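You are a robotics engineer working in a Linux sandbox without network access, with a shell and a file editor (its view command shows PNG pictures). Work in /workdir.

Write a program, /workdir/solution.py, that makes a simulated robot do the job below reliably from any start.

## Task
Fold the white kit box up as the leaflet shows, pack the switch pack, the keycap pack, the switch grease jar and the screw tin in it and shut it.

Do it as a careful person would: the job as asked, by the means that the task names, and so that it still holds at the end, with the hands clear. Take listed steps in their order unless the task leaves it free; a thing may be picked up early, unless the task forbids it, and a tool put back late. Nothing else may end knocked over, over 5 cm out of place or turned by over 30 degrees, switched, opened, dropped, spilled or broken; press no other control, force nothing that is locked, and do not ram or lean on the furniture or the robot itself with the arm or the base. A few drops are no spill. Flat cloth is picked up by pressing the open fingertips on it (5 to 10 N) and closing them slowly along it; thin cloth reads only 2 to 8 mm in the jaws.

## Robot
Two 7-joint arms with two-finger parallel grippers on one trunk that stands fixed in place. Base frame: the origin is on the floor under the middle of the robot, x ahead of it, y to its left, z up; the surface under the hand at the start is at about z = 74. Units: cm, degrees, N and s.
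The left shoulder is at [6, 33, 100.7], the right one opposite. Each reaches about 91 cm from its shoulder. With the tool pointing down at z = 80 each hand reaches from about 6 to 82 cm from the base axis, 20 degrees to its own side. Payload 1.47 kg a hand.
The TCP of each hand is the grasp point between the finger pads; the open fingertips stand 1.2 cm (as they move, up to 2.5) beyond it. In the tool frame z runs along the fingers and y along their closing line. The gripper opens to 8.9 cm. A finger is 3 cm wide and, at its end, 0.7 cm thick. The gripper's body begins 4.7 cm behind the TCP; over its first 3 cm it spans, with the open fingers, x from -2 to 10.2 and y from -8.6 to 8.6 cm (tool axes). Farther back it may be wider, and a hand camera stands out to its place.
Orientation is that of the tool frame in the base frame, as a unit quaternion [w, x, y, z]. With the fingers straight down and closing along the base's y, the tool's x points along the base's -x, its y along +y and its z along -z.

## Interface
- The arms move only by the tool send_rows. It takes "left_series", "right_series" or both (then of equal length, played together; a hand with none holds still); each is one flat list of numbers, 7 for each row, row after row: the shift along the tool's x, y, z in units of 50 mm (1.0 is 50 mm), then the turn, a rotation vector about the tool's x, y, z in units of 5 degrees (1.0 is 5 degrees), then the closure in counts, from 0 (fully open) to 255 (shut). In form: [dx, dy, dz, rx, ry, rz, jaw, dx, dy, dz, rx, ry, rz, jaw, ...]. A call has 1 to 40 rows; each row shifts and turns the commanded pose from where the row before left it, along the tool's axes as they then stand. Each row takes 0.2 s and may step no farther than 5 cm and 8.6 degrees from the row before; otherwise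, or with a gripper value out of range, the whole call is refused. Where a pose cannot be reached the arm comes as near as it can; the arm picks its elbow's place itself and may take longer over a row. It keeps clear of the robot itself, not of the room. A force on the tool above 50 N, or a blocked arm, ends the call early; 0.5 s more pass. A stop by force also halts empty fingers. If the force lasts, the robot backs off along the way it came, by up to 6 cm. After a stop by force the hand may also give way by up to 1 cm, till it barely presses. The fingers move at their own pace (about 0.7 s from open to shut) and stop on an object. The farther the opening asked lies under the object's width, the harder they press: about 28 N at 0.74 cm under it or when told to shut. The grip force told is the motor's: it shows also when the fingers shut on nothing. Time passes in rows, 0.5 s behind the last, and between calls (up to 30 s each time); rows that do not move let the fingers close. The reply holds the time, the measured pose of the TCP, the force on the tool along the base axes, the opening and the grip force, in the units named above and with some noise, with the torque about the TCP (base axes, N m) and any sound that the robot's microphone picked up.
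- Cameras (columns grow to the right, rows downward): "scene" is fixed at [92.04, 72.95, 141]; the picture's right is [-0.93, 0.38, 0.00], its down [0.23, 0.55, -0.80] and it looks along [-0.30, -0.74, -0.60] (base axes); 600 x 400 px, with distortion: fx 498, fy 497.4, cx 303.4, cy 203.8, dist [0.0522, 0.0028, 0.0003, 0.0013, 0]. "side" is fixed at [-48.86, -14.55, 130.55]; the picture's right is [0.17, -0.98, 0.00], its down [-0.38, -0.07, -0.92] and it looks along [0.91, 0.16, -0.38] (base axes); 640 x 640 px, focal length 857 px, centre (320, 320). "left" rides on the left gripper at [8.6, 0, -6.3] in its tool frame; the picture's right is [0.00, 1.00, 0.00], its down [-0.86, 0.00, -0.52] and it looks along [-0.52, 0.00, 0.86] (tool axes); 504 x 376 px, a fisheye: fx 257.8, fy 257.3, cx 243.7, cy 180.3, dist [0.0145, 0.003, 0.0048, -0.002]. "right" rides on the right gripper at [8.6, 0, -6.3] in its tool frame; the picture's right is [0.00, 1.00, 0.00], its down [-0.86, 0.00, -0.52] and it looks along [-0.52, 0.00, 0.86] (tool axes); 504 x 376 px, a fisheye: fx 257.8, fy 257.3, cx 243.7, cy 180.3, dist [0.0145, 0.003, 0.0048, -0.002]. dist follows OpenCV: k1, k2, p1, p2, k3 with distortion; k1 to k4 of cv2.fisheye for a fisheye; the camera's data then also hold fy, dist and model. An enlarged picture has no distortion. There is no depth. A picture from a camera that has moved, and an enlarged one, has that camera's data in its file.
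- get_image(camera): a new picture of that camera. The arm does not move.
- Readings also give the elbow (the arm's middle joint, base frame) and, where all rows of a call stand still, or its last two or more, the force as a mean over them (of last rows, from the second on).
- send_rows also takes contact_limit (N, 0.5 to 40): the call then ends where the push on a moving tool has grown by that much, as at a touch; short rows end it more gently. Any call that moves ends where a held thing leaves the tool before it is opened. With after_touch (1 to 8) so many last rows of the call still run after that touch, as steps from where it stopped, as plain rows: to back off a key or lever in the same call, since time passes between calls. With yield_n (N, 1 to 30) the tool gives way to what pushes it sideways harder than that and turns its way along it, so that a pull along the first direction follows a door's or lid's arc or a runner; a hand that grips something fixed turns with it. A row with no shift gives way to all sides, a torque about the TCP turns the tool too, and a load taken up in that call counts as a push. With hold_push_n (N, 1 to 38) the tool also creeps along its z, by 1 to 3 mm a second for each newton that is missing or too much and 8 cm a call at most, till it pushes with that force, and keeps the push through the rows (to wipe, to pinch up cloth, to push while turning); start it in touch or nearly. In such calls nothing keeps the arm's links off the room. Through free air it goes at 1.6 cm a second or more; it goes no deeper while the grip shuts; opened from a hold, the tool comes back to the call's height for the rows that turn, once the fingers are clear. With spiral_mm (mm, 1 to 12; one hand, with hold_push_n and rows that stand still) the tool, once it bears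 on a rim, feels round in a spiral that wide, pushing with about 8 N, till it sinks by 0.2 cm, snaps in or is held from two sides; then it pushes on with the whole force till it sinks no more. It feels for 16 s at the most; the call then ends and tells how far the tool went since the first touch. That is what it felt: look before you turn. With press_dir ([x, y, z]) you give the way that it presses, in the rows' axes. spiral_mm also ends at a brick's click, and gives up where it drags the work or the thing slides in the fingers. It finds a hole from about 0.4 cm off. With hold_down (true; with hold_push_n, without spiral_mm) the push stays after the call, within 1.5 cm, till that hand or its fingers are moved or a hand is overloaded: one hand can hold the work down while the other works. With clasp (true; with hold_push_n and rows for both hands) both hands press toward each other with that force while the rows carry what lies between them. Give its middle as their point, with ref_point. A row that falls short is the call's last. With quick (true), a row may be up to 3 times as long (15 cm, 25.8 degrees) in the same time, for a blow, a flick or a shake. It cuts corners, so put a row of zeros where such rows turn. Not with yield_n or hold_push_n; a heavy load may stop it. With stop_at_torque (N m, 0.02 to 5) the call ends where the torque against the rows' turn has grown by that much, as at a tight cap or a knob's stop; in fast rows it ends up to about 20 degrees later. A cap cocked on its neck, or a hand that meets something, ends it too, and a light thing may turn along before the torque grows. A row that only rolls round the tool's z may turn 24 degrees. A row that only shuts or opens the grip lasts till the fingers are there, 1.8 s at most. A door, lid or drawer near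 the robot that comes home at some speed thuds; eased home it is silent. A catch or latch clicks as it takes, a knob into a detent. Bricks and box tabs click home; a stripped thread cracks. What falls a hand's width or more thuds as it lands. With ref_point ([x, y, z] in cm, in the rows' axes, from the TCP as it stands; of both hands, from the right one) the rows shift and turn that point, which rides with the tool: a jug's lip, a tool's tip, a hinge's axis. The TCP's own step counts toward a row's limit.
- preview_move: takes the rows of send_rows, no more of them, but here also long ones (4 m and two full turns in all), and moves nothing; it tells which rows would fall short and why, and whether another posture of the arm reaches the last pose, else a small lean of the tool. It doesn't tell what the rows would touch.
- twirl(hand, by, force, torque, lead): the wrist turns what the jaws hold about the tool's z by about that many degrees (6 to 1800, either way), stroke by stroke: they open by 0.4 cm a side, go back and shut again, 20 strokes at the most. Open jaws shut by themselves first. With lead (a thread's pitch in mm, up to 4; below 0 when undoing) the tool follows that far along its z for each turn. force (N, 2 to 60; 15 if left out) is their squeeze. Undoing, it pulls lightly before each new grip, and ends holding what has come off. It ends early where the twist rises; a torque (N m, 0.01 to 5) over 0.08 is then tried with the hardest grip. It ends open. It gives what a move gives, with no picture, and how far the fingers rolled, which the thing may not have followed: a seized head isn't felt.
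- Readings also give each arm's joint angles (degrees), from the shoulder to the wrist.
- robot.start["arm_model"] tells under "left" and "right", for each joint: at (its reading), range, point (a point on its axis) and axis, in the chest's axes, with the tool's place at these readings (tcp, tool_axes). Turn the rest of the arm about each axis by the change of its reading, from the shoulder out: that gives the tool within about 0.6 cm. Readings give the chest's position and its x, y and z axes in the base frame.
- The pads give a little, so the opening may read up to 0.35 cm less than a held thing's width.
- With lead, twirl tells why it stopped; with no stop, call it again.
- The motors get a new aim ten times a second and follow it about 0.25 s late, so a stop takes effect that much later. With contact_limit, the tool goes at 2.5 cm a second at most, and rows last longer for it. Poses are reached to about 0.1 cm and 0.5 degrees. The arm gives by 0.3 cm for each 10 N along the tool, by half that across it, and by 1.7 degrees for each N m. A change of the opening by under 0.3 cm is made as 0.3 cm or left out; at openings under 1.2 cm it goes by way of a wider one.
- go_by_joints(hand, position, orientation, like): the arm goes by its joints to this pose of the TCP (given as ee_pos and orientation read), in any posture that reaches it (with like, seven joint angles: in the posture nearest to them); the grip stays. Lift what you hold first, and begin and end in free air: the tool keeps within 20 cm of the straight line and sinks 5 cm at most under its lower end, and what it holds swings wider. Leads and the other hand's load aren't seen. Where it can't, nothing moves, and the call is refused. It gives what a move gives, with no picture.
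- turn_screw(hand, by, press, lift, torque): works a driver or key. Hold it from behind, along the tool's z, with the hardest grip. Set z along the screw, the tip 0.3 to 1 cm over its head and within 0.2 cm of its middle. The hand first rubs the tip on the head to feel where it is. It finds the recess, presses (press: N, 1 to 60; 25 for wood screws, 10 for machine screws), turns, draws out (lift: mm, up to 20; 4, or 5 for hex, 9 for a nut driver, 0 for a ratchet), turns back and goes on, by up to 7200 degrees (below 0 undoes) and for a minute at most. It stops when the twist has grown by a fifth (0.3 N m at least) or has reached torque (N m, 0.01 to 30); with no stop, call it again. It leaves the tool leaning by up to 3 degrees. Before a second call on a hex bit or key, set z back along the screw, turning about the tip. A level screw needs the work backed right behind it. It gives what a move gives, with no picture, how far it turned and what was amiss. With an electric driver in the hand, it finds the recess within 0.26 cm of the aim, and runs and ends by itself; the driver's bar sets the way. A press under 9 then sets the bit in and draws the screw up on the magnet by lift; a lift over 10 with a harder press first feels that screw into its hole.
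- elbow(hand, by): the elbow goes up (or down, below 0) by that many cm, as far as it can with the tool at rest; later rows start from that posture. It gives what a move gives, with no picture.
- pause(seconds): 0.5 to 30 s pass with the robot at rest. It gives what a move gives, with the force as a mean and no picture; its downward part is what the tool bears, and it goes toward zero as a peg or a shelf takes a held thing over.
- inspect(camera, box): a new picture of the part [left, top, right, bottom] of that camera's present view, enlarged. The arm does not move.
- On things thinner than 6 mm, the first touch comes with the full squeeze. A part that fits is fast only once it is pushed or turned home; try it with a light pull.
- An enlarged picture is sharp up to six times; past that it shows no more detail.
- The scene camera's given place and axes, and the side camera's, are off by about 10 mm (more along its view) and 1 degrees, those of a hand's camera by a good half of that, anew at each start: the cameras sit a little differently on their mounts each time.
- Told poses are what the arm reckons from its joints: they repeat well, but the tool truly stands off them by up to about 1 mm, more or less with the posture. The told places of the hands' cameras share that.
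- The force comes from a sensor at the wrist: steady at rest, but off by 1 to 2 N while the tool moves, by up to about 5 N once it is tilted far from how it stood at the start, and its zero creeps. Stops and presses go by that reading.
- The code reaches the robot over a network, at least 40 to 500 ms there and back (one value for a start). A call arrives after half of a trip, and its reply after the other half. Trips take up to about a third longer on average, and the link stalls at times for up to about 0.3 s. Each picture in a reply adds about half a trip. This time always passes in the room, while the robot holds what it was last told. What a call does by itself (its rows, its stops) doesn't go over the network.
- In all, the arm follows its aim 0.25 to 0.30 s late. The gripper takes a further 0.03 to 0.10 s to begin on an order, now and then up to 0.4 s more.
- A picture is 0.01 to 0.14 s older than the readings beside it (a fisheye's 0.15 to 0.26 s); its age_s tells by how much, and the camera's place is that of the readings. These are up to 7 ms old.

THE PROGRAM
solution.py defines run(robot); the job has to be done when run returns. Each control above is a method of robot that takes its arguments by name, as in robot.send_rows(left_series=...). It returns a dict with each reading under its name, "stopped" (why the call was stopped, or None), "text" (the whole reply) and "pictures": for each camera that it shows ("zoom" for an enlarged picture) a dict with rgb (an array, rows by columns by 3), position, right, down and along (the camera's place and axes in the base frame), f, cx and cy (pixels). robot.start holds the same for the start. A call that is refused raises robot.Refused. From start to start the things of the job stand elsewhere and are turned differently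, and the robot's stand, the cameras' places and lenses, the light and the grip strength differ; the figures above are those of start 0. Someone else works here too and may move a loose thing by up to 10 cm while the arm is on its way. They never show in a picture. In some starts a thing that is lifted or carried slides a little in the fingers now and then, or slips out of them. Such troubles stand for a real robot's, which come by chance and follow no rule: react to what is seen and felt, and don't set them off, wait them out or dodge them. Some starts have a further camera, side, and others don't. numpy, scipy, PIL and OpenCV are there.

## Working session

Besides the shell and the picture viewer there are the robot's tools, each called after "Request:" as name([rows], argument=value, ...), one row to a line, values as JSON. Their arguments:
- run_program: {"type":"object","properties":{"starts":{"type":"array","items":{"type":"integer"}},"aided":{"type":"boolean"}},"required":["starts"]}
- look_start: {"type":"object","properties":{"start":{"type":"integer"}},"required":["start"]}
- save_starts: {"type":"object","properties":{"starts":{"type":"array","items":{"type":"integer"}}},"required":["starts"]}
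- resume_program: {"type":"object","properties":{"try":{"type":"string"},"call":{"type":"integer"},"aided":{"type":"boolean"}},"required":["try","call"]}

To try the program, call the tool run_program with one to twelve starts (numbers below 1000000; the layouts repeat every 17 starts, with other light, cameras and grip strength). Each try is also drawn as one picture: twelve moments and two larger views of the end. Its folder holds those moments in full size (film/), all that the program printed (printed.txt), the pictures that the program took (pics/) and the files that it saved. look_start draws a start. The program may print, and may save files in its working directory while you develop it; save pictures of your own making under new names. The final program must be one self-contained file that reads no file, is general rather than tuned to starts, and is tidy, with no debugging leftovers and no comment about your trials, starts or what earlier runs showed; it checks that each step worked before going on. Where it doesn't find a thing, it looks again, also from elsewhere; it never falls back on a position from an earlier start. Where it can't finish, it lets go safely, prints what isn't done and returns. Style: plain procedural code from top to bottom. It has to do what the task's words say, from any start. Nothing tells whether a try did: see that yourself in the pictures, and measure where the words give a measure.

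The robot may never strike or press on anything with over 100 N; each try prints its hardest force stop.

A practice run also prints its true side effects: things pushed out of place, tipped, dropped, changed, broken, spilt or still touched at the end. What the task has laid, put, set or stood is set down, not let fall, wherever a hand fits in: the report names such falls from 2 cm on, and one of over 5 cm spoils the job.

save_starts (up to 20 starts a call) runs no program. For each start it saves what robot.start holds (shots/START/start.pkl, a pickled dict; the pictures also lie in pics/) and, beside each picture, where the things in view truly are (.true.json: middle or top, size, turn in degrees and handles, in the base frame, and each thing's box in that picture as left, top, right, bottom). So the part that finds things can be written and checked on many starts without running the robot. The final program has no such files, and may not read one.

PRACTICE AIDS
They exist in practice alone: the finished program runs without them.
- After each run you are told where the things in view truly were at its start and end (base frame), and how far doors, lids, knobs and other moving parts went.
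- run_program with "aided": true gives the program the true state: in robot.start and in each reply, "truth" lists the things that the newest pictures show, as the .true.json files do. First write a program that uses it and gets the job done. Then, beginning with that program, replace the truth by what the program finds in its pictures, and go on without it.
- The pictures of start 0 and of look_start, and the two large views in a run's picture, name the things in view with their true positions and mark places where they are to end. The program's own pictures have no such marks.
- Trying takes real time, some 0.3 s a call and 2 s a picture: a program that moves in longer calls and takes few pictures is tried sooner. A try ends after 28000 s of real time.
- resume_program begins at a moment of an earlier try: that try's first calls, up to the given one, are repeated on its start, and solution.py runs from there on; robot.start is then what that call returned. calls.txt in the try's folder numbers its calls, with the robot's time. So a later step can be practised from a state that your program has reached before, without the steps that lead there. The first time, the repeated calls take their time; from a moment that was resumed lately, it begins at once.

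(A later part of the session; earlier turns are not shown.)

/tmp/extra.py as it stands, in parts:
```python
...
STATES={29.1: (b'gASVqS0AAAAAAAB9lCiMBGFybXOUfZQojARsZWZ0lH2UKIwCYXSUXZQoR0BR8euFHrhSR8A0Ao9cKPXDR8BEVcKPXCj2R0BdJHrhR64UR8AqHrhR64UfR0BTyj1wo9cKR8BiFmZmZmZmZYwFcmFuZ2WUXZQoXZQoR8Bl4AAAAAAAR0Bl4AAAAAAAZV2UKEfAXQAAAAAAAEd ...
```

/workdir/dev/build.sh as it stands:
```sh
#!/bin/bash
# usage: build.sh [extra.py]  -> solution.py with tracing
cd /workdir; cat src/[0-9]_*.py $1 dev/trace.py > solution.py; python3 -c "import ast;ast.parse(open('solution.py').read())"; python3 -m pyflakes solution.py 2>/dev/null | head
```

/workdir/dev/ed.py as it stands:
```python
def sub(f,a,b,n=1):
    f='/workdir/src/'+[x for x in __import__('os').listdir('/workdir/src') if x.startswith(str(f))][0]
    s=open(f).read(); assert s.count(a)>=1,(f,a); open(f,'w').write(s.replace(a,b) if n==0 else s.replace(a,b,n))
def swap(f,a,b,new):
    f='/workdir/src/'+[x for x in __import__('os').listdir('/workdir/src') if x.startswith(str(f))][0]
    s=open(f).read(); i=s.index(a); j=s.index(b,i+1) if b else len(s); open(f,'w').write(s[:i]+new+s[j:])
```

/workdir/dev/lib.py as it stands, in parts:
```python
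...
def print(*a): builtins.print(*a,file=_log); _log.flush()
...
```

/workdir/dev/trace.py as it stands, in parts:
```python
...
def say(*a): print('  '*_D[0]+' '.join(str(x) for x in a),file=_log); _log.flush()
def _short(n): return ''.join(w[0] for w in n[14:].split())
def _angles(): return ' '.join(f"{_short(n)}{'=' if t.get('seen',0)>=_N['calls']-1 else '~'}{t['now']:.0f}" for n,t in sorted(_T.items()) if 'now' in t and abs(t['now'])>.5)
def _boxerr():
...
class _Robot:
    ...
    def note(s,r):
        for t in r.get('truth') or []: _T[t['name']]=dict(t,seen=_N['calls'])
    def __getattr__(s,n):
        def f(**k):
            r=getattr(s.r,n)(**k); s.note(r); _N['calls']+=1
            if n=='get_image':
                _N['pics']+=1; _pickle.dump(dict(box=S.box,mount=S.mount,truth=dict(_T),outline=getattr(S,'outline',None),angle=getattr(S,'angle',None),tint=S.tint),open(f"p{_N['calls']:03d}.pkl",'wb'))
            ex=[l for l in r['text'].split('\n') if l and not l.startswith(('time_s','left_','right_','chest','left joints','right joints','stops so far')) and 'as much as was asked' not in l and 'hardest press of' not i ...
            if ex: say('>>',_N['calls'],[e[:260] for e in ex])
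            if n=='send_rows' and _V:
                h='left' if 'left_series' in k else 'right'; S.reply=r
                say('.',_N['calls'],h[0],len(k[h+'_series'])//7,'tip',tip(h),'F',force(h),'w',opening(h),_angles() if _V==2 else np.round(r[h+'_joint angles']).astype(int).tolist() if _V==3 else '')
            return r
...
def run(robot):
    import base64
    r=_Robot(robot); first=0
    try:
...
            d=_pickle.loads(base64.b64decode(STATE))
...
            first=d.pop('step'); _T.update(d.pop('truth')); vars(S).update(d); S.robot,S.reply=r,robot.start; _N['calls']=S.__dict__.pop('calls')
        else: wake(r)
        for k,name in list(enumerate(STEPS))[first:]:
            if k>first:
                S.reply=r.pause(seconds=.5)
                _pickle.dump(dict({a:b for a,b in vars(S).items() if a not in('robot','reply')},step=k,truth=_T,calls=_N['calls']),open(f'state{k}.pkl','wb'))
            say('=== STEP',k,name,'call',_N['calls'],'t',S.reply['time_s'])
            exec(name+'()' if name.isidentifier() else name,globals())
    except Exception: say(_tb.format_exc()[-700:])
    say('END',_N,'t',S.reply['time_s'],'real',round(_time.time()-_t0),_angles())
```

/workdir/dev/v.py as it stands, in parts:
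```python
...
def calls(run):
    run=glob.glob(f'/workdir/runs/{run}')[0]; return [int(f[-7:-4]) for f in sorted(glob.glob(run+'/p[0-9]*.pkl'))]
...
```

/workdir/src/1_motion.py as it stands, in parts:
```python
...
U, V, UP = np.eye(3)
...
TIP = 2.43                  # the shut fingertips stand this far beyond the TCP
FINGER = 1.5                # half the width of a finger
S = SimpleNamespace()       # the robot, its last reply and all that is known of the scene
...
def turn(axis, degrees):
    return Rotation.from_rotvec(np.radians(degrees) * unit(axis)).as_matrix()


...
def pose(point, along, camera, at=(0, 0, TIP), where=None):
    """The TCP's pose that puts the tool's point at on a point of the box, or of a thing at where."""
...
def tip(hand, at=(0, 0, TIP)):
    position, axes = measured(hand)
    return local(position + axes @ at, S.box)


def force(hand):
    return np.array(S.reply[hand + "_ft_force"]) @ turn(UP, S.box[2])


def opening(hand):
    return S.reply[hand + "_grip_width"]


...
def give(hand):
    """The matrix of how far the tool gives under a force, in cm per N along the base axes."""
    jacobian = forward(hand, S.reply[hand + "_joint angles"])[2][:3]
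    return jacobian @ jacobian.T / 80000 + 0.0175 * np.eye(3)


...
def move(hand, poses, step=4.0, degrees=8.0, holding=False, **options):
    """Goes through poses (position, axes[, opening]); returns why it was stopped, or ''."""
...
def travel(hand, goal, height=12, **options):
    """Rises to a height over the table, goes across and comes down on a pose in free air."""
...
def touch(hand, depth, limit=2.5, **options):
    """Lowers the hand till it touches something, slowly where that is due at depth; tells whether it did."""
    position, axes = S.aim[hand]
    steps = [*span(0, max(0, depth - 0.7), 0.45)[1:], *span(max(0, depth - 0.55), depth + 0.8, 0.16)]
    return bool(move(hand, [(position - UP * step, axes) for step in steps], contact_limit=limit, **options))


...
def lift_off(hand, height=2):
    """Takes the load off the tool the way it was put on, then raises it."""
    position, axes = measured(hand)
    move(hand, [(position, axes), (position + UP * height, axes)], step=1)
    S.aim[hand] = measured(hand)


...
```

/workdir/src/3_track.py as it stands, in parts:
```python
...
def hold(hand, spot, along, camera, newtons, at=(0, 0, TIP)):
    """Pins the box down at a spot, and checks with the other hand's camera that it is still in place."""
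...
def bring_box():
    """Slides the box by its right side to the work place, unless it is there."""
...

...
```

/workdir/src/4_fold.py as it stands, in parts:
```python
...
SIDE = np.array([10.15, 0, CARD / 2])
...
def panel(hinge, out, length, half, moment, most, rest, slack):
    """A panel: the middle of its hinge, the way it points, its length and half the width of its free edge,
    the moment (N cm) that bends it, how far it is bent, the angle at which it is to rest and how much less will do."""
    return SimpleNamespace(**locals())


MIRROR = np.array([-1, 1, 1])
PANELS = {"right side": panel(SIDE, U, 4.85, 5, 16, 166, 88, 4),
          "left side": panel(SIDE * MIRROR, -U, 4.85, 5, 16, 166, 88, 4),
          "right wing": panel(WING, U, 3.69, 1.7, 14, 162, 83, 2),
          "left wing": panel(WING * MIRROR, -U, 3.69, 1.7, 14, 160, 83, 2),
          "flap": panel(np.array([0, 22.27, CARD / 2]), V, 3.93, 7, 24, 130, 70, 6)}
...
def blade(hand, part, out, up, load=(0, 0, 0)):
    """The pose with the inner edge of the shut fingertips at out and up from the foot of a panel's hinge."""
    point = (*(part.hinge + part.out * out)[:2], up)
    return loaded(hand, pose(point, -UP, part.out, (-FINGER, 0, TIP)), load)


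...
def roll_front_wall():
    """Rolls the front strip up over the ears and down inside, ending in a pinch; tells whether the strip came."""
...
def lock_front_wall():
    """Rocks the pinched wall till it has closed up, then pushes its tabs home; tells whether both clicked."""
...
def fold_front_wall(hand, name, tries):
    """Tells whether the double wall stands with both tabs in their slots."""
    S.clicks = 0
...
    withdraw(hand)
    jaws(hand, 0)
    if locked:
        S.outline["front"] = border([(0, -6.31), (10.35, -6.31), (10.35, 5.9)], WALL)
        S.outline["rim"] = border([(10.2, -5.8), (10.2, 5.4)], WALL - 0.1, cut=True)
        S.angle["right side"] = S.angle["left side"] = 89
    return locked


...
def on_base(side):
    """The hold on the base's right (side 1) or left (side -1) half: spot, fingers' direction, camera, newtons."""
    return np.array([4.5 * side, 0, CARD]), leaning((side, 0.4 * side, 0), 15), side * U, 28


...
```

```bash
cd /workdir; cat > dev/resume.sh <<'E'
#!/bin/bash
# usage: resume.sh extra.py rundir:step[:code] ...
cd /workdir; python3 - "$@" <<'P'
import sys,base64,pickle
out={}
for a in sys.argv[2:]:
    run,step,*code=a.split(':',2); b=open(f'runs/{run}/state{step}.pkl','rb').read(); n=pickle.loads(b)['calls']
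    t=[float(l.split()[1]) for l in open(f'runs/{run}/calls.txt') if l.split()[0]==str(n)][0]
    out[t]=(base64.b64encode(b),code[0] if code else None); print('resume',run,'call',n,'t',t)
open('/tmp/extra.py','w').write(open(sys.argv[1]).read()+f'\nSTATES={out!r}\n')
P
dev/build.sh /tmp/extra.py
E
python3 - <<'E'
s=open('/workdir/dev/trace.py').read()
s=s.replace("""        if 'STATE' in globals():
            d=_pickle.loads(base64.b64decode(STATE)); first""","""        if robot.start['time_s']>0:
            STATE,code=STATES[min(STATES,key=lambda t:abs(t-robot.start['time_s']))]
            d=_pickle.loads(base64.b64decode(STATE))
            if code: STEPS[d['step']:]=code.split('|')
            first""")
s=s.replace("'w',opening(h),_angles() if _V>1 else '')","'w',opening(h),_angles() if _V==2 else np.round(r[h+'_joint angles']).astype(int).tolist() if _V==3 else '')")
s=s.replace("_T[t['name']]=t\n","_T[t['name']]=dict(t,seen=_N['calls'])\n")
s=s.replace("""f"{_short(n)}={t['now']:.0f}" for n,t in _T.items()""","""f"{_short(n)}{'=' if t.get('seen',0)>=_N['calls']-1 else '~'}{t['now']:.0f}" for n,t in sorted(_T.items())""")
open('/workdir/dev/trace.py','w').write(s)
exec(open('/workdir/dev/ed.py').read())
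sub(4,'panel(SIDE, U, 4.85, 5, 16, 142, 72, 8)','panel(SIDE, U, 4.85, 5, 16, 166, 88, 4)')
sub(4,'panel(SIDE * MIRROR, -U, 4.85, 5, 16, 142, 72, 8)','panel(SIDE * MIRROR, -U, 4.85, 5, 16, 166, 88, 4)')
sub(3,'grip(0.8, 7, S.box)','grip(0, 7, S.box)'); sub(3,'grip(0.8, 2.4, S.box)','grip(0, 2.4, S.box)')
sub(3,'''    def grip(out, up, where):
        return pose(SIDE + out * U + up * UP, -UP, V, where=where)''','''    def grip(up, where):
        return pose(SIDE + up * UP, -UP, V, where=where)''')
sub(3,'grip(0, ','grip(',0)
sub(4,'locked = roll_front_wall() and (lock_front_wall() or lock_front_wall())','locked = roll_front_wall() and opening(hand) < 2.7 and (lock_front_wall() or lock_front_wall())')
E
cat > /tmp/e.py <<'E'
STEPS=['set_out','fold_right_side','fold_left_side_and_ears','fold_front']
TRACE=dict(hold=0,crease=0,prise=0,overbend=2,fold_ear=2,roll_front_wall=2,lock_front_wall=2,bring_box=0,calibrate_left=0,discover_box=0,unfold_arm=0,probe=3)
def probe():
    hand,part='right',PANELS['right side']; out,length=part.out,part.length; push=10.1
    at=lambda: (tip(hand,(-FINGER,0,TIP))-part.hinge)@out
    for mode in 'ABCAD':
        say('MODE',mode)
        if mode=='A' or force('left')[2]<15: hold('left',*on_base(-1))
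        travel(hand, blade(hand, part, length + 0.45, 0.9), 19)
        say('give',S.give[hand]@turn(UP,S.box[2])@U@turn(UP,S.box[2])*10,S.give[hand]@UP@turn(UP,S.box[2])*10)
        touch(hand,.9,3)
        move(hand, [blade(hand, part, length + 0.45, tip(hand)[2] - 0.03, 3 * UP)] * 2)
        floor=tip(hand)[2]
        a,b=blade(hand, part, length - 0.05, floor, 3 * out + 3 * UP),blade(hand, part, length - 0.1, floor, push * out + 3 * UP)
        try:
            if mode=='A': move(hand,[a,b,b],step=.2)
            if mode=='B':
                s=S.aim[hand]
                for p,q,n in ((s,a,4),(a,b,3)):
                    for k in range(1,n+1): move(hand,[(p[0]+(q[0]-p[0])*k/n,q[1])])
            if mode=='C': move(hand,[a,b,b],step=.08)
            if mode=='D':
                move(hand,[blade(hand, part, length - 0.05, floor+.07,3*out),blade(hand, part, length - 0.1, floor+.07,push*out),b,b],step=.2)
        except Stuck as e: say('STUCK')
        move(hand,[blade(hand,part,length+.9,.5)],step=.5); lift_off(hand,3)
E
dev/resume.sh /tmp/e.py '060_start6:1:probe'
```

```text
resume 060_start6 call 18 t 29.1
```

Request:
resume_program(try="060_start6", call=18, aided=true)

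```text
start 6: the program ran to its end; ended at 207 s after 85 calls; force stops 1, the hardest at 50 N; side effects: parts box is still touched; picture: runs/061_start6/film.png
truly, at the start (base frame, cm): white kit box middle [41.3, -9.1, 74.1], turned -146.0 degrees; switch pack middle [59.9, 1.9, 74.9], turned -106.0 degrees; white kit box inside top [41.4, -9.3, 74.3], turned -146.0 degrees; keycap pack middle [59.5, 16.7, 74.8], turned -156.0 degrees; switch grease jar middle [55.4, 9.7, 75.0], turned -143.0 degrees; screw tin middle [71.2, 14.5, 74.8], turned -84.0 degrees; white kit box back wall middle [46.1, -16.2, 74.1], turned to -0.0 degrees (shut 90.0, open 0.0); white kit box right back ear middle [35.7, -23.2, 74.1], turned to 0.0 degrees (shut 90.0, open 0.0); white kit box right lid wing middle [41.3, -29.5, 74.1], turned to 0.0 degrees (shut 90.0, open 0.0); white kit box lid middle [50.6, -22.9, 74.1], turned to -0.0 degrees (shut 90.0, open 0.0); white kit box right side middle [30.9, -16.2, 74.1], turned to 0.0 degrees (shut 90.0, open 0.0); white kit box left front ear middle [46.8, 5.2, 74.1], turned to -0.0 degrees (shut 90.0, open 0.0); white kit box lid flap middle [54.9, -29.2, 74.1], turned to 0.0 degrees (shut 90.0, open 0.0); white kit box left back ear middle [56.5, -9.1, 74.1], turned to 0.0 degrees (shut 90.0, open 0.0); white kit box front wall middle [36.5, -2.0, 74.1], turned to -0.0 degrees (shut 90.0, open 0.0); white kit box left lid wing middle [60.3, -16.7, 74.1], turned to 0.0 degrees (shut 90.0, open 0.0)
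truly, at the end (base frame, cm): white kit box middle [41.3, -9.1, 74.1], turned -146.0 degrees; switch pack middle [59.9, 1.9, 74.9], turned -106.0 degrees; white kit box inside top [41.4, -9.2, 74.3], turned -146.0 degrees; keycap pack middle [59.5, 16.7, 74.8], turned -156.0 degrees; switch grease jar middle [55.4, 9.7, 75.0], turned -143.0 degrees; screw tin middle [71.2, 14.5, 74.8], turned -84.0 degrees; white kit box right side middle [30.9, -16.1, 74.2], turned to 1.2 degrees (shut 90.0, open 0.0); white kit box left side middle [51.7, -2.0, 74.2], turned to 0.1 degrees (shut 90.0, open 0.0); white kit box front wall middle [36.5, -2.0, 74.2], turned to 0.0 degrees (shut 90.0, open 0.0); white kit box back wall middle [46.1, -16.2, 74.1], turned to 0.1 degrees (shut 90.0, open 0.0); white kit box right back ear middle [35.7, -23.2, 74.2], turned to 0.1 degrees (shut 90.0, open 0.0); white kit box left front ear middle [46.8, 5.2, 74.2], turned to 0.0 degrees (shut 90.0, open 0.0); white kit box right front ear middle [26.0, -8.9, 74.2], turned to 0.0 degrees (shut 90.0, open 0.0); white kit box left back ear middle [56.5, -9.1, 74.2], turned to 0.1 degrees (shut 90.0, open 0.0); white kit box wall top middle [34.9, 0.3, 74.2], turned to -0.0 degrees (shut 90.0, open 0.0); white kit box inner wall middle [33.4, 2.5, 74.2], turned to -0.0 degrees (shut 90.0, open 0.0)
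truly, parts that move: white kit box back wall turns from 90 (shut) to 0 (open) degrees: -0 at the start, -0 to 0.1 on the way, 0.1 at the end; white kit box right back ear turns from 90 (shut) to 0 (open) degrees: 0 at the start, 0 to 0.1 on the way, 0.1 at the end; white kit box right lid wing turns from 90 (shut) to 0 (open) degrees: 0 at the start, 0 to 0 on the way, -0 at the end; white kit box lid turns from 90 (shut) to 0 (open) degrees: -0 at the start, -0.1 to -0 on the way, -0.1 at the end; white kit box right side turns from 90 (shut) to 0 (open) degrees: 0 at the start, 0 to 1.4 on the way, 1.2 at the end; white kit box left front ear turns from 90 (shut) to 0 (open) degrees: -0 at the start, -0 to -0 on the way, 0 at the end; white kit box lid flap turns from 90 (shut) to 0 (open) degrees: 0 at the start, 0 to 0 on the way, 0 at the end; white kit box left back ear turns from 90 (shut) to 0 (open) degrees: 0 at the start, 0 to 0.1 on the way, 0.1 at the end
```

Request:
run_program(starts=[1,13,4,8], aided=true)

```text
start 1: the program ran to its end; ended at 384 s after 206 calls; force stops 4, the hardest at 56 N; side effects: none; picture: runs/062_start1/film.png
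truly, at the start (base frame, cm): white kit box middle [57.2, -13.8, 74.1], turned -135.0 degrees; switch pack middle [80.0, 8.3, 74.9], turned -21.0 degrees; white kit box inside top [57.3, -13.9, 74.3], turned -135.0 degrees; keycap pack middle [66.4, 7.5, 74.8], turned 141.0 degrees; switch grease jar middle [86.8, 14.8, 75.0], turned -174.0 degrees; screw tin middle [75.9, -1.9, 74.8], turned -38.0 degrees; white kit box right front ear middle [42.1, -16.5, 74.1], turned to -0.0 degrees (shut 90.0, open 0.0); white kit box right side middle [48.3, -22.7, 74.1], turned to 0.0 degrees (shut 90.0, open 0.0); white kit box front wall middle [51.1, -7.7, 74.1], turned to -0.0 degrees (shut 90.0, open 0.0); white kit box wall top middle [49.2, -5.8, 74.1], turned to -0.0 degrees (shut 90.0, open 0.0); white kit box right back ear middle [54.3, -28.7, 74.1], turned to 0.0 degrees (shut 90.0, open 0.0); white kit box inner wall middle [47.3, -3.9, 74.1], turned to -0.0 degrees (shut 90.0, open 0.0); white kit box back wall middle [63.2, -19.9, 74.1], turned to -0.0 degrees (shut 90.0, open 0.0); white kit box right lid wing middle [61.0, -33.9, 74.1], turned to 0.0 degrees (shut 90.0, open 0.0); white kit box left front ear middle [59.9, 1.3, 74.1], turned to -0.0 degrees (shut 90.0, open 0.0); white kit box lid middle [68.9, -25.6, 74.1], turned to -0.0 degrees (shut 90.0, open 0.0)
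truly, at the end (base frame, cm): white kit box middle [48.1, -13.4, 74.3], turned -129.0 degrees; switch pack middle [80.0, 8.3, 74.9], turned -21.0 degrees; white kit box inside top [48.2, -13.5, 74.4], turned -129.0 degrees; keycap pack middle [66.4, 7.5, 74.8], turned 141.0 degrees; switch grease jar middle [86.8, 14.8, 75.0], turned -174.0 degrees; screw tin middle [75.9, -1.9, 74.8], turned -38.0 degrees; white kit box right side middle [41.6, -21.4, 76.6], turned to 87.4 degrees (shut 90.0, open 0.0); white kit box back wall middle [54.7, -18.8, 74.3], turned to -0.7 degrees (shut 90.0, open 0.0); white kit box right back ear middle [46.7, -27.7, 76.6], turned to -38.2 degrees (shut 90.0, open 0.0); white kit box front wall middle [41.4, -8.0, 74.3], turned to 1.1 degrees (shut 90.0, open 0.0); white kit box right front ear middle [34.2, -17.7, 76.4], turned to -38.1 degrees (shut 90.0, open 0.0); white kit box wall top middle [39.3, -6.3, 74.3], turned to -0.0 degrees (shut 90.0, open 0.0); white kit box left side middle [54.9, -4.9, 76.6], turned to 70.0 degrees (shut 90.0, open 0.0); white kit box inner wall middle [37.2, -4.6, 74.3], turned to -0.0 degrees (shut 90.0, open 0.0); white kit box lid middle [61.0, -23.9, 74.3], turned to -0.0 degrees (shut 90.0, open 0.0); white kit box left front ear middle [49.7, 1.5, 76.0], turned to -37.7 degrees (shut 90.0, open 0.0)
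truly, parts that move: white kit box right front ear turns from 90 (shut) to 0 (open) degrees: -0 at the start, -78.9 to -0 on the way, -38.1 at the end; white kit box right side turns from 90 (shut) to 0 (open) degrees: 0 at the start, 0 to 161.2 on the way, 87.4 at the end; white kit box front wall turns from 90 (shut) to 0 (open) degrees: -0 at the start, -0 to 2.9 on the way, 1.1 at the end; white kit box wall top turns from 90 (shut) to 0 (open) degrees: -0 at the start, -0 to -0 on the way, -0 at the end; white kit box right back ear turns from 90 (shut) to 0 (open) degrees: 0 at the start, -78.9 to 0.1 on the way, -38.2 at the end; white kit box inner wall turns from 90 (shut) to 0 (open) degrees: -0 at the start, -0 to -0 on the way, -0 at the end; white kit box back wall turns from 90 (shut) to 0 (open) degrees: -0 at the start, -0.8 to 0.2 on the way, -0.7 at the end; white kit box right lid wing turns from 90 (shut) to 0 (open) degrees: 0 at the start, 0 to 1.4 on the way, 1.4 at the end
At the left front ear: the left hand ran into something.
At the left front ear: the left hand ran into something.
At the left front ear: the left hand ran into something.
At the left front ear: the left hand ran into something.

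start 13: the program ran to its end; ended at 390 s after 202 calls; force stops 4, the hardest at 61 N; side effects: none; picture: runs/062_start13/film.png
truly, at the start (base frame, cm): white kit box middle [43.1, -17.9, 74.1], turned -80.0 degrees; switch pack middle [36.7, 7.1, 74.9], turned 129.0 degrees; white kit box inside top [43.3, -17.9, 74.3], turned -80.0 degrees; keycap pack middle [46.4, 5.8, 74.8], turned -97.0 degrees; switch grease jar middle [53.8, 22.8, 75.0], turned 82.0 degrees; screw tin middle [53.0, 5.3, 74.8], turned 20.0 degrees; white kit box front wall middle [34.6, -19.5, 74.1], turned to -0.0 degrees (shut 90.0, open 0.0); kit box leaflet middle [68.5, 20.9, 87.3], turned -89.0 degrees; white kit box wall top middle [32.0, -19.9, 74.1], turned to -0.0 degrees (shut 90.0, open 0.0); white kit box right side middle [45.4, -30.3, 74.1], turned to 0.0 degrees (shut 90.0, open 0.0); white kit box back wall middle [51.5, -16.3, 74.1], turned to -0.0 degrees (shut 90.0, open 0.0); white kit box inner wall middle [29.3, -20.4, 74.1], turned to -0.0 degrees (shut 90.0, open 0.0); white kit box right front ear middle [36.8, -31.8, 74.1], turned to -0.0 degrees (shut 90.0, open 0.0); white kit box right back ear middle [53.7, -28.7, 74.1], turned to 0.0 degrees (shut 90.0, open 0.0); white kit box left side middle [40.8, -5.5, 74.1], turned to 0.0 degrees (shut 90.0, open 0.0); white kit box left front ear middle [32.2, -7.1, 74.1], turned to -0.0 degrees (shut 90.0, open 0.0)
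truly, at the end (base frame, cm): white kit box middle [40.1, -15.4, 74.1], turned -125.0 degrees; switch pack middle [36.7, 7.1, 74.9], turned 129.0 degrees; white kit box inside top [40.2, -15.5, 74.3], turned -125.0 degrees; keycap pack middle [46.4, 5.8, 74.8], turned -97.0 degrees; switch grease jar middle [53.8, 22.8, 75.0], turned 82.0 degrees; screw tin middle [53.0, 5.3, 74.8], turned 20.0 degrees; white kit box right side middle [34.3, -23.8, 76.6], turned to 89.1 degrees (shut 90.0, open 0.0); white kit box back wall middle [47.2, -20.3, 74.1], turned to 0.0 degrees (shut 90.0, open 0.0); white kit box right back ear middle [39.9, -29.7, 76.5], turned to -39.0 degrees (shut 90.0, open 0.0); white kit box front wall middle [33.0, -10.6, 74.2], turned to 0.1 degrees (shut 90.0, open 0.0); white kit box right front ear middle [26.6, -20.8, 76.5], turned to -39.0 degrees (shut 90.0, open 0.0); white kit box wall top middle [30.8, -9.0, 74.2], turned to -0.0 degrees (shut 90.0, open 0.0); white kit box left side middle [46.0, -6.8, 76.5], turned to 82.1 degrees (shut 90.0, open 0.0); white kit box inner wall middle [28.6, -7.5, 74.2], turned to -0.0 degrees (shut 90.0, open 0.0); white kit box lid middle [53.8, -24.9, 74.2], turned to 0.0 degrees (shut 90.0, open 0.0); white kit box left front ear middle [40.3, -0.8, 76.3], turned to -36.1 degrees (shut 90.0, open 0.0)
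truly, parts that move: white kit box front wall turns from 90 (shut) to 0 (open) degrees: -0 at the start, -0 to 0.1 on the way, 0.1 at the end; white kit box wall top turns from 90 (shut) to 0 (open) degrees: -0 at the start, -0 to -0 on the way, -0 at the end; white kit box right side turns from 90 (shut) to 0 (open) degrees: 0 at the start, 0 to 161.4 on the way, 89.1 at the end; white kit box back wall turns from 90 (shut) to 0 (open) degrees: -0 at the start, -0 to 0.2 on the way, 0 at the end; white kit box inner wall turns from 90 (shut) to 0 (open) degrees: -0 at the start, -0 to -0 on the way, -0 at the end; white kit box right front ear turns from 90 (shut) to 0 (open) degrees: -0 at the start, -78.8 to -0 on the way, -39 at the end; white kit box right back ear turns from 90 (shut) to 0 (open) degrees: 0 at the start, -78.9 to 0 on the way, -39 at the end; white kit box left side turns from 90 (shut) to 0 (open) degrees: 0 at the start, 0 to 160.9 on the way, 82.1 at the end
At the left front ear: the left hand ran into something.
At the left front ear: the left hand ran into something.
At the left front ear: the left hand ran into something.
At the left front ear: the left hand ran into something.

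start 4: the program ran to its end; ended at 389 s after 188 calls; force stops 4, the hardest at 61 N; side effects: none; picture: runs/062_start4/film.png
truly, at the start (base frame, cm): white kit box middle [44.7, -11.1, 74.1], turned -138.0 degrees; switch pack middle [62.7, 4.8, 74.9], turned -118.0 degrees; white kit box inside top [44.8, -11.2, 74.3], turned -138.0 degrees; keycap pack middle [63.4, 23.6, 74.8], turned 49.0 degrees; switch grease jar middle [59.2, 13.8, 75.0], turned 123.0 degrees; screw tin middle [69.0, 16.3, 74.8], turned -104.0 degrees; white kit box back wall middle [50.4, -17.5, 74.1], turned to -0.0 degrees (shut 90.0, open 0.0); white kit box right back ear middle [41.0, -25.8, 74.1], turned to 0.0 degrees (shut 90.0, open 0.0); white kit box lid middle [55.8, -23.4, 74.1], turned to -0.0 degrees (shut 90.0, open 0.0); white kit box right side middle [35.3, -19.5, 74.1], turned to 0.0 degrees (shut 90.0, open 0.0); white kit box right lid wing middle [47.5, -31.3, 74.1], turned to 0.0 degrees (shut 90.0, open 0.0); white kit box front wall middle [38.9, -4.7, 74.1], turned to -0.0 degrees (shut 90.0, open 0.0); white kit box lid flap middle [60.9, -29.1, 74.1], turned to 0.0 degrees (shut 90.0, open 0.0); white kit box left back ear middle [59.7, -9.0, 74.1], turned to 0.0 degrees (shut 90.0, open 0.0); white kit box right front ear middle [29.5, -13.0, 74.1], turned to -0.0 degrees (shut 90.0, open 0.0); white kit box left lid wing middle [64.5, -16.0, 74.1], turned to 0.0 degrees (shut 90.0, open 0.0)
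truly, at the end (base frame, cm): white kit box middle [34.9, -7.7, 74.1], turned -131.0 degrees; switch pack middle [62.7, 4.8, 74.9], turned -118.0 degrees; white kit box inside top [35.0, -7.8, 74.3], turned -131.0 degrees; keycap pack middle [63.4, 23.6, 74.8], turned 49.0 degrees; switch grease jar middle [59.2, 13.8, 75.0], turned 123.0 degrees; screw tin middle [69.0, 16.3, 74.8], turned -104.0 degrees; white kit box right side middle [28.0, -15.5, 76.6], turned to 83.9 degrees (shut 90.0, open 0.0); white kit box back wall middle [41.4, -13.3, 74.1], turned to 0.0 degrees (shut 90.0, open 0.0); white kit box right back ear middle [33.0, -22.0, 76.4], turned to -36.8 degrees (shut 90.0, open 0.0); white kit box front wall middle [28.4, -2.0, 74.2], turned to 1.0 degrees (shut 90.0, open 0.0); white kit box right front ear middle [20.8, -11.4, 76.4], turned to -36.7 degrees (shut 90.0, open 0.0); white kit box wall top middle [26.4, -0.2, 74.2], turned to 0.0 degrees (shut 90.0, open 0.0); white kit box left side middle [41.8, 0.2, 76.5], turned to 82.0 degrees (shut 90.0, open 0.0); white kit box inner wall middle [24.4, 1.6, 74.3], turned to 0.0 degrees (shut 90.0, open 0.0); white kit box lid middle [47.4, -18.6, 74.2], turned to 0.0 degrees (shut 90.0, open 0.0); white kit box left front ear middle [36.9, 6.9, 76.3], turned to -38.9 degrees (shut 90.0, open 0.0)
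truly, parts that move: white kit box back wall turns from 90 (shut) to 0 (open) degrees: -0 at the start, -0.6 to 0.2 on the way, 0 at the end; white kit box right back ear turns from 90 (shut) to 0 (open) degrees: 0 at the start, -76.1 to 0 on the way, -36.8 at the end; white kit box lid turns from 90 (shut) to 0 (open) degrees: -0 at the start, -0.1 to 0.1 on the way, 0 at the end; white kit box right side turns from 90 (shut) to 0 (open) degrees: 0 at the start, 0 to 160.5 on the way, 83.9 at the end; white kit box right lid wing turns from 90 (shut) to 0 (open) degrees: 0 at the start, 0 to 0 on the way, 0 at the end; white kit box front wall turns from 90 (shut) to 0 (open) degrees: -0 at the start, -0 to 1.1 on the way, 1 at the end; white kit box lid flap turns from 90 (shut) to 0 (open) degrees: 0 at the start, 0 to 0 on the way, 0 at the end; white kit box left back ear turns from 90 (shut) to 0 (open) degrees: 0 at the start, -78.1 to 0.1 on the way, -37.9 at the end
At the left front ear: the left hand ran into something.
At the left front ear: the left hand ran into something.
At the left front ear: the left hand ran into something.
At the left front ear: the left hand ran into something.

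start 8: the program ran to its end; ended at 412 s after 207 calls; force stops 3, the hardest at 64 N; side effects: none; picture: runs/062_start8/film.png
truly, at the start (base frame, cm): white kit box middle [50.3, -27.3, 74.1], turned -149.0 degrees; switch pack middle [65.8, -13.8, 74.9], turned 46.0 degrees; white kit box inside top [50.3, -27.5, 74.3], turned -149.0 degrees; keycap pack middle [80.5, -1.3, 74.8], turned -22.0 degrees; switch grease jar middle [61.8, -1.2, 75.0], turned 152.0 degrees; screw tin middle [68.3, -5.1, 74.8], turned 82.0 degrees; white kit box inner wall middle [43.0, -15.3, 74.1], turned to -0.0 degrees (shut 90.0, open 0.0); white kit box left front ear middle [56.5, -13.4, 74.1], turned to -0.0 degrees (shut 90.0, open 0.0); white kit box wall top middle [44.4, -17.6, 74.1], turned to -0.0 degrees (shut 90.0, open 0.0); white kit box front wall middle [45.8, -20.0, 74.1], turned to -0.0 degrees (shut 90.0, open 0.0); white kit box right front ear middle [35.0, -26.3, 74.1], turned to -0.0 degrees (shut 90.0, open 0.0); white kit box right side middle [39.5, -33.8, 74.1], turned to 0.0 degrees (shut 90.0, open 0.0); white kit box back wall middle [54.7, -34.7, 74.1], turned to -0.0 degrees (shut 90.0, open 0.0); white kit box right back ear middle [43.9, -41.1, 74.1], turned to 0.0 degrees (shut 90.0, open 0.0); white kit box left side middle [61.0, -20.8, 74.1], turned to 0.0 degrees (shut 90.0, open 0.0); white kit box left back ear middle [65.4, -28.1, 74.1], turned to 0.0 degrees (shut 90.0, open 0.0)
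truly, at the end (base frame, cm): white kit box middle [40.8, -19.7, 74.2], turned -141.0 degrees; switch pack middle [65.8, -13.8, 74.9], turned 46.0 degrees; white kit box inside top [40.9, -19.8, 74.3], turned -141.0 degrees; keycap pack middle [80.5, -1.3, 74.8], turned -22.0 degrees; switch grease jar middle [61.8, -1.2, 75.0], turned 152.0 degrees; screw tin middle [68.3, -5.1, 74.8], turned 82.0 degrees; white kit box right side middle [32.8, -26.1, 76.6], turned to 88.7 degrees (shut 90.0, open 0.0); white kit box back wall middle [46.2, -26.4, 74.2], turned to 0.0 degrees (shut 90.0, open 0.0); white kit box right back ear middle [36.5, -33.3, 76.5], turned to -39.1 degrees (shut 90.0, open 0.0); white kit box front wall middle [35.4, -13.0, 74.2], turned to 1.0 degrees (shut 90.0, open 0.0); white kit box right front ear middle [26.3, -21.0, 76.5], turned to -39.1 degrees (shut 90.0, open 0.0); white kit box wall top middle [33.7, -10.9, 74.3], turned to -1.2 degrees (shut 90.0, open 0.0); white kit box left side middle [49.2, -13.0, 76.6], turned to 75.2 degrees (shut 90.0, open 0.0); white kit box inner wall middle [32.0, -8.8, 74.3], turned to -0.0 degrees (shut 90.0, open 0.0); white kit box lid middle [51.2, -32.7, 74.2], turned to -0.1 degrees (shut 90.0, open 0.0); white kit box left front ear middle [45.2, -5.6, 76.2], turned to -32.8 degrees (shut 90.0, open 0.0)
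truly, parts that move: white kit box inner wall turns from 90 (shut) to 0 (open) degrees: -0 at the start, -0 to -0 on the way, -0 at the end; white kit box left front ear turns from 90 (shut) to 0 (open) degrees: -0 at the start, -77.4 to 0.4 on the way, -32.8 at the end; white kit box wall top turns from 90 (shut) to 0 (open) degrees: -0 at the start, -1.2 to -0 on the way, -1.2 at the end; white kit box front wall turns from 90 (shut) to 0 (open) degrees: -0 at the start, -0.4 to 2.4 on the way, 1 at the end; white kit box right front ear turns from 90 (shut) to 0 (open) degrees: -0 at the start, -78.8 to -0 on the way, -39.1 at the end; white kit box right side turns from 90 (shut) to 0 (open) degrees: 0 at the start, 0 to 161.1 on the way, 88.7 at the end; white kit box back wall turns from 90 (shut) to 0 (open) degrees: -0 at the start, -0.5 to 0.8 on the way, 0 at the end; white kit box right back ear turns from 90 (shut) to 0 (open) degrees: 0 at the start, -78.7 to 0 on the way, -39.1 at the end
At the left front ear: the left hand ran into something.
At the left front ear: the left hand ran into something.
At the left front ear: the left hand ran into something.
```

```bash
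cd /workdir; ls runs | tail -5; cat runs/061_start6/log.txt | cut -c1-170 | grep -v "fit \|search_box"
```

```text
061_start6
062_start1
062_start13
062_start4
062_start8
=== STEP 1 probe call 18 t 29.1
{ probe  call 18 t 29.1
  MODE A
  { hold left 28 call 18 t 29.1
    { unfold_arm left call 23 t 42.5
    } unfold_arm left ->  call 24 t 44.5 
    bear left tip [-4.49  0.16  0.61] F [ 0.99  1.62 25.1 ] q [26.5, 31.9, 15.2, 111.6, 12.4, 34.9, 62.8]
  } hold left 28 ->  call 30 t 56.5 
  . 31 r 40 tip [17.88  4.94 16.61] F [ 0.22 -0.03 -0.4 ] w 0.0 [88, -74, -50, 155, -47, 90, -56]
  . 32 r 23 tip [17.07 -0.11  0.85] F [0.03 0.22 0.2 ] w 0.0 [103, -88, -87, 164, -86, 89, -127]
  . 33 r 5 tip [17.   -0.02 19.58] F [-0.03  0.14 -0.3 ] w 0.0 [112, -84, -48, 149, -50, 104, -126]
  { unfold_arm right call 33 t 73.4
  } unfold_arm right ->  call 34 t 79.8 
  . 35 r 12 tip [16.96 -0.11  0.86] F [ 0.08 -0.06  0.  ] w 0.0 [-10, -21, 54, 170, 38, 29, 154]
  . 36 r 1 tip [16.9  -0.    0.89] F [-0.03 -0.22 -0.1 ] w 0.0 [-10, -22, 54, 170, 38, 28, 154]
  give [ 0.61  0.03 -0.23] [-0.23  0.01  0.31]
  . 37 r 11 tip [16.9   0.08  0.02] F [-0.08  0.06 -0.2 ] w 0.0 [-11, -18, 56, 170, 37, 25, 155]
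  . 38 r 2 tip [16.93  0.01  0.01] F [-0.89  2.06  2.4 ] w 0.0 [-11, -18, 56, 170, 37, 25, 154]
  >> 39 ['stopped in row 6 (right hand): the force on the tool passed its limit at 50 N (the readings are from after the stop); the commanded pose is now the measured one
  . 39 r 8 tip [16.51 -0.07  0.04] F [ 0.22 -0.03  0.1 ] w 0.0 [-13, -17, 56, 169, 35, 26, 155]
  STUCK
  . 40 r 3 tip [17.39  0.03  0.46] F [0.2  0.11 0.  ] w 0.0 [-9, -21, 54, 170, 38, 28, 154]
  . 41 r 4 tip [17.39  0.02  3.39] F [-0.06 -0.08 -0.1 ] w 0.0 [-4, -30, 48, 170, 37, 38, 154]
  MODE B
  { hold left 28 call 41 t 92.9
    bear left tip [-4.58  0.09  0.59] F [ 0.99  1.62 25.2 ] q [27.0, 31.8, 14.7, 111.5, 12.2, 35.1, 63.1]
  } hold left 28 ->  call 50 t 108.4 
  . 51 r 17 tip [16.97 -0.04  0.91] F [-0.22  0.03 -0.2 ] w 0.0 [-10, -22, 54, 170, 38, 29, 154]
  . 52 r 5 tip [16.95 -0.01 19.53] F [ 0.16 -0.47  0.  ] w 0.0 [-6, -53, 32, 153, 26, 76, 154]
  { unfold_arm right call 52 t 114.8
  } unfold_arm right ->  call 53 t 115.7 
  . 54 r 12 tip [16.98 -0.02  0.86] F [-0.05  0.28  0.1 ] w 0.0 [-9, -22, 54, 170, 38, 29, 154]
  give [ 0.61  0.02 -0.23] [-0.23  0.01  0.31]
  . 55 r 11 tip [17.04  0.01  0.01] F [ 0.3  -0.09 -0.2 ] w 0.0 [-11, -18, 55, 170, 38, 25, 154]
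  . 56 r 2 tip [17.04  0.02  0.01] F [ 3.88 -0.35  5.1 ] w 0.0 [-11, -18, 56, 170, 37, 25, 154]
  . 57 r 1 tip [17.01  0.02  0.02] F [5.   0.58 5.5 ] w 0.0 [-12, -18, 56, 170, 37, 26, 154]
  . 58 r 1 tip [16.6   0.01  0.01] F [ 1.66 -0.05  3.9 ] w 0.0 [-12, -17, 56, 169, 36, 25, 155]
  . 59 r 1 tip [16.6   0.01  0.01] F [ 4.34 -1.27  5.6 ] w 0.0 [-13, -17, 56, 169, 36, 25, 155]
  . 60 r 1 tip [16.51 -0.    0.02] F [ 7.38 -0.2   8.1 ] w 0.0 [-13, -17, 57, 169, 35, 25, 155]
  . 61 r 1 tip [16.52  0.01  0.03] F [8.84 1.23 6.1 ] w 0.0 [-14, -17, 57, 168, 34, 26, 156]
  . 62 r 1 tip [16.51  0.    0.04] F [11.35  0.11  8.1 ] w 0.0 [-14, -17, 57, 168, 34, 26, 156]
  . 63 r 1 tip [16.51  0.02  0.04] F [11.39  1.78  5.4 ] w 0.0 [-14, -17, 57, 168, 34, 26, 156]
  . 64 r 4 tip [17.39  0.    0.43] F [ 0.11 -0.2   0.  ] w 0.0 [-9, -21, 54, 170, 38, 27, 153]
  . 65 r 4 tip [17.34 -0.02  3.41] F [ 0.03 -0.14 -0.3 ] w 0.0 [-5, -30, 48, 170, 38, 38, 153]
  MODE C
  . 66 r 14 tip [16.97  0.04  0.92] F [-0.2  -0.11  0.  ] w 0.0 [-9, -21, 53, 170, 37, 29, 154]
  . 67 r 5 tip [16.96  0.08 19.59] F [-0.06 -0.08 -0.2 ] w 0.0 [-6, -52, 32, 153, 25, 76, 154]
  { unfold_arm right call 67 t 137.4
  } unfold_arm right ->  call 68 t 138.3 rs=1
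  . 69 r 12 tip [17.04 -0.01  0.86] F [-0.06 -0.08  0.  ] w 0.0 [-9, -21, 53, 170, 37, 29, 154]
  . 70 r 1 tip [16.88  0.02  0.9 ] F [-0.11 -0.17  0.  ] w 0.0 [-10, -21, 54, 170, 37, 29, 154]
  give [ 0.61  0.02 -0.23] [-0.23  0.01  0.32]
  . 71 r 11 tip [16.96  0.    0.02] F [-0.25 -0.19  0.  ] w 0.0 [-11, -18, 55, 170, 36, 25, 155]
  . 72 r 2 tip [16.86  0.04  0.  ] F [-1.26  1.35  2.8 ] w 0.0 [-11, -18, 56, 170, 36, 25, 155]
  . 73 r 17 tip [16.49  0.03  0.01] F [12.2  -0.59  6.7 ] w 0.0 [-14, -17, 57, 168, 34, 26, 157]
  . 74 r 4 tip [17.3   0.08  0.48] F [-0.06 -0.08 -0.4 ] w 0.0 [-9, -21, 54, 171, 38, 27, 154]
  . 75 r 4 tip [17.23  0.16  3.47] F [-0.11 -0.17 -0.5 ] w 0.0 [-4, -31, 47, 170, 37, 37, 155]
  MODE A
  { hold left 28 call 75 t 153.1
    bear left tip [-4.52  0.06  0.59] F [ 0.98  1.27 25.2 ] q [27.1, 31.6, 14.6, 111.8, 12.6, 34.8, 62.7]
  } hold left 28 ->  call 84 t 168.6 rs=1
  . 85 r 17 tip [16.97  0.02  0.9 ] F [-0.06 -0.08 -0.1 ] w 0.0 [-8, -21, 52, 170, 36, 29, 155]
  . 86 r 5 tip [17.03 -0.09 19.56] F [-0.06 -0.08 -0.3 ] w 0.0 [-4, -52, 31, 154, 24, 76, 156]
  { unfold_arm right call 86 t 174.8
  } unfold_arm right ->  call 87 t 175.8 rs=1
  . 88 r 12 tip [16.91  0.01  0.83] F [-0.06 -0.08 -0.5 ] w 0.0 [-9, -21, 53, 170, 36, 28, 155]
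  give [ 0.61  0.02 -0.23] [-0.23  0.01  0.32]
  . 89 r 11 tip [16.95  0.05 -0.01] F [ 0.66 -0.09  0.7 ] w 0.0 [-10, -18, 54, 170, 35, 25, 156]
  . 90 r 2 tip [16.94 -0.01  0.01] F [-1.17  2.01  2.2 ] w 0.0 [-10, -18, 54, 170, 35, 25, 156]
  . 91 r 8 tip [16.51 -0.02  0.03] F [10.82  2.91  5.4 ] w 0.0 [-12, -16, 55, 169, 33, 25, 157]
  . 92 r 4 tip [17.35 -0.03  0.5 ] F [-0.14 -0.03 -0.4 ] w 0.0 [-8, -20, 52, 171, 38, 27, 154]
  . 93 r 4 tip [17.36 -0.04  3.53] F [ 0.03  0.22 -0.5 ] w 0.0 [-2, -30, 46, 170, 37, 37, 154]
  MODE D
  . 94 r 14 tip [16.96 -0.02  0.85] F [ 0.   0.  -0.5] w 0.0 [-8, -21, 52, 170, 36, 28, 155]
  . 95 r 5 tip [16.88  0.06 19.6 ] F [-0.36  0.   -0.2 ] w 0.0 [-4, -52, 31, 153, 25, 75, 154]
  { unfold_arm right call 95 t 192.9
  } unfold_arm right ->  call 96 t 193.9 rs=1
  . 97 r 12 tip [17.03 -0.08  0.8 ] F [ 0.06  0.08 -0.2 ] w 0.0 [-9, -21, 54, 170, 38, 28, 154]
  . 98 r 1 tip [16.87  0.03  0.96] F [-0.03  0.14 -0.2 ] w 0.0 [-9, -21, 53, 170, 37, 29, 154]
  give [ 0.61  0.02 -0.23] [-0.23  0.01  0.32]
  . 99 r 11 tip [16.93 -0.04  0.02] F [-0.3   0.09  0.2 ] w 0.0 [-11, -18, 55, 170, 36, 25, 155]
  . 100 r 2 tip [16.95  0.06  0.  ] F [-0.49 -1.96  2.3 ] w 0.0 [-11, -18, 55, 170, 36, 25, 154]
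  . 101 r 9 tip [16.5   0.04  0.03] F [10.74 -2.36  4.6 ] w 0.0 [-13, -16, 56, 168, 34, 26, 156]
  . 102 r 4 tip [17.42  0.02  0.54] F [ 0.22 -0.03 -0.2 ] w 0.0 [-8, -21, 53, 171, 38, 28, 154]
  . 103 r 4 tip [17.43  0.04  3.59] F [-0.17  0.11 -0.3 ] w 0.0 [-4, -31, 47, 170, 37, 38, 154]
} probe  ->  call 103 t 207.1 rs=1
END {'calls': 103, 'pics': 6} t 207.1 real 336 rs=1
```

```bash
cd /workdir; python3 -c "
import cv2,numpy as np
ims=[cv2.imread(f'runs/060_start1/film/{n}') for n in ('08_326s.png','09_404s.png')]
print(ims[0].shape)
cv2.imwrite('dev/m.png',np.hstack([cv2.resize(i[130:300,340:560],None,fx=3.4,fy=3.4,interpolation=cv2.INTER_CUBIC) for i in ims]))"; ls runs/060_start1/pics | tr '\n' ' ' | cut -c1-600
```

```text
(400, 640, 3)
000_left.json 000_left.png 000_right.json 000_right.png 000_scene.json 000_scene.png 000_side.json 000_side.png 003_right.json 003_right.png 012_right.json 012_right.png 016_right.json 016_right.png 020_right.json 020_right.png 023_right.json 023_right.png 027_right.json 027_right.png 039_right.json 039_right.png 057_right.json 057_right.png 064_right.json 064_right.png 080_right.json 080_right.png 086_left.json 086_left.png 090_left.json 090_left.png 098_left.json 098_left.png 104_left.json 104_left.png 106_right.json 106_right.png 108_left.json 108_left.png 115_left.json 115_left.png 131_lef
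```

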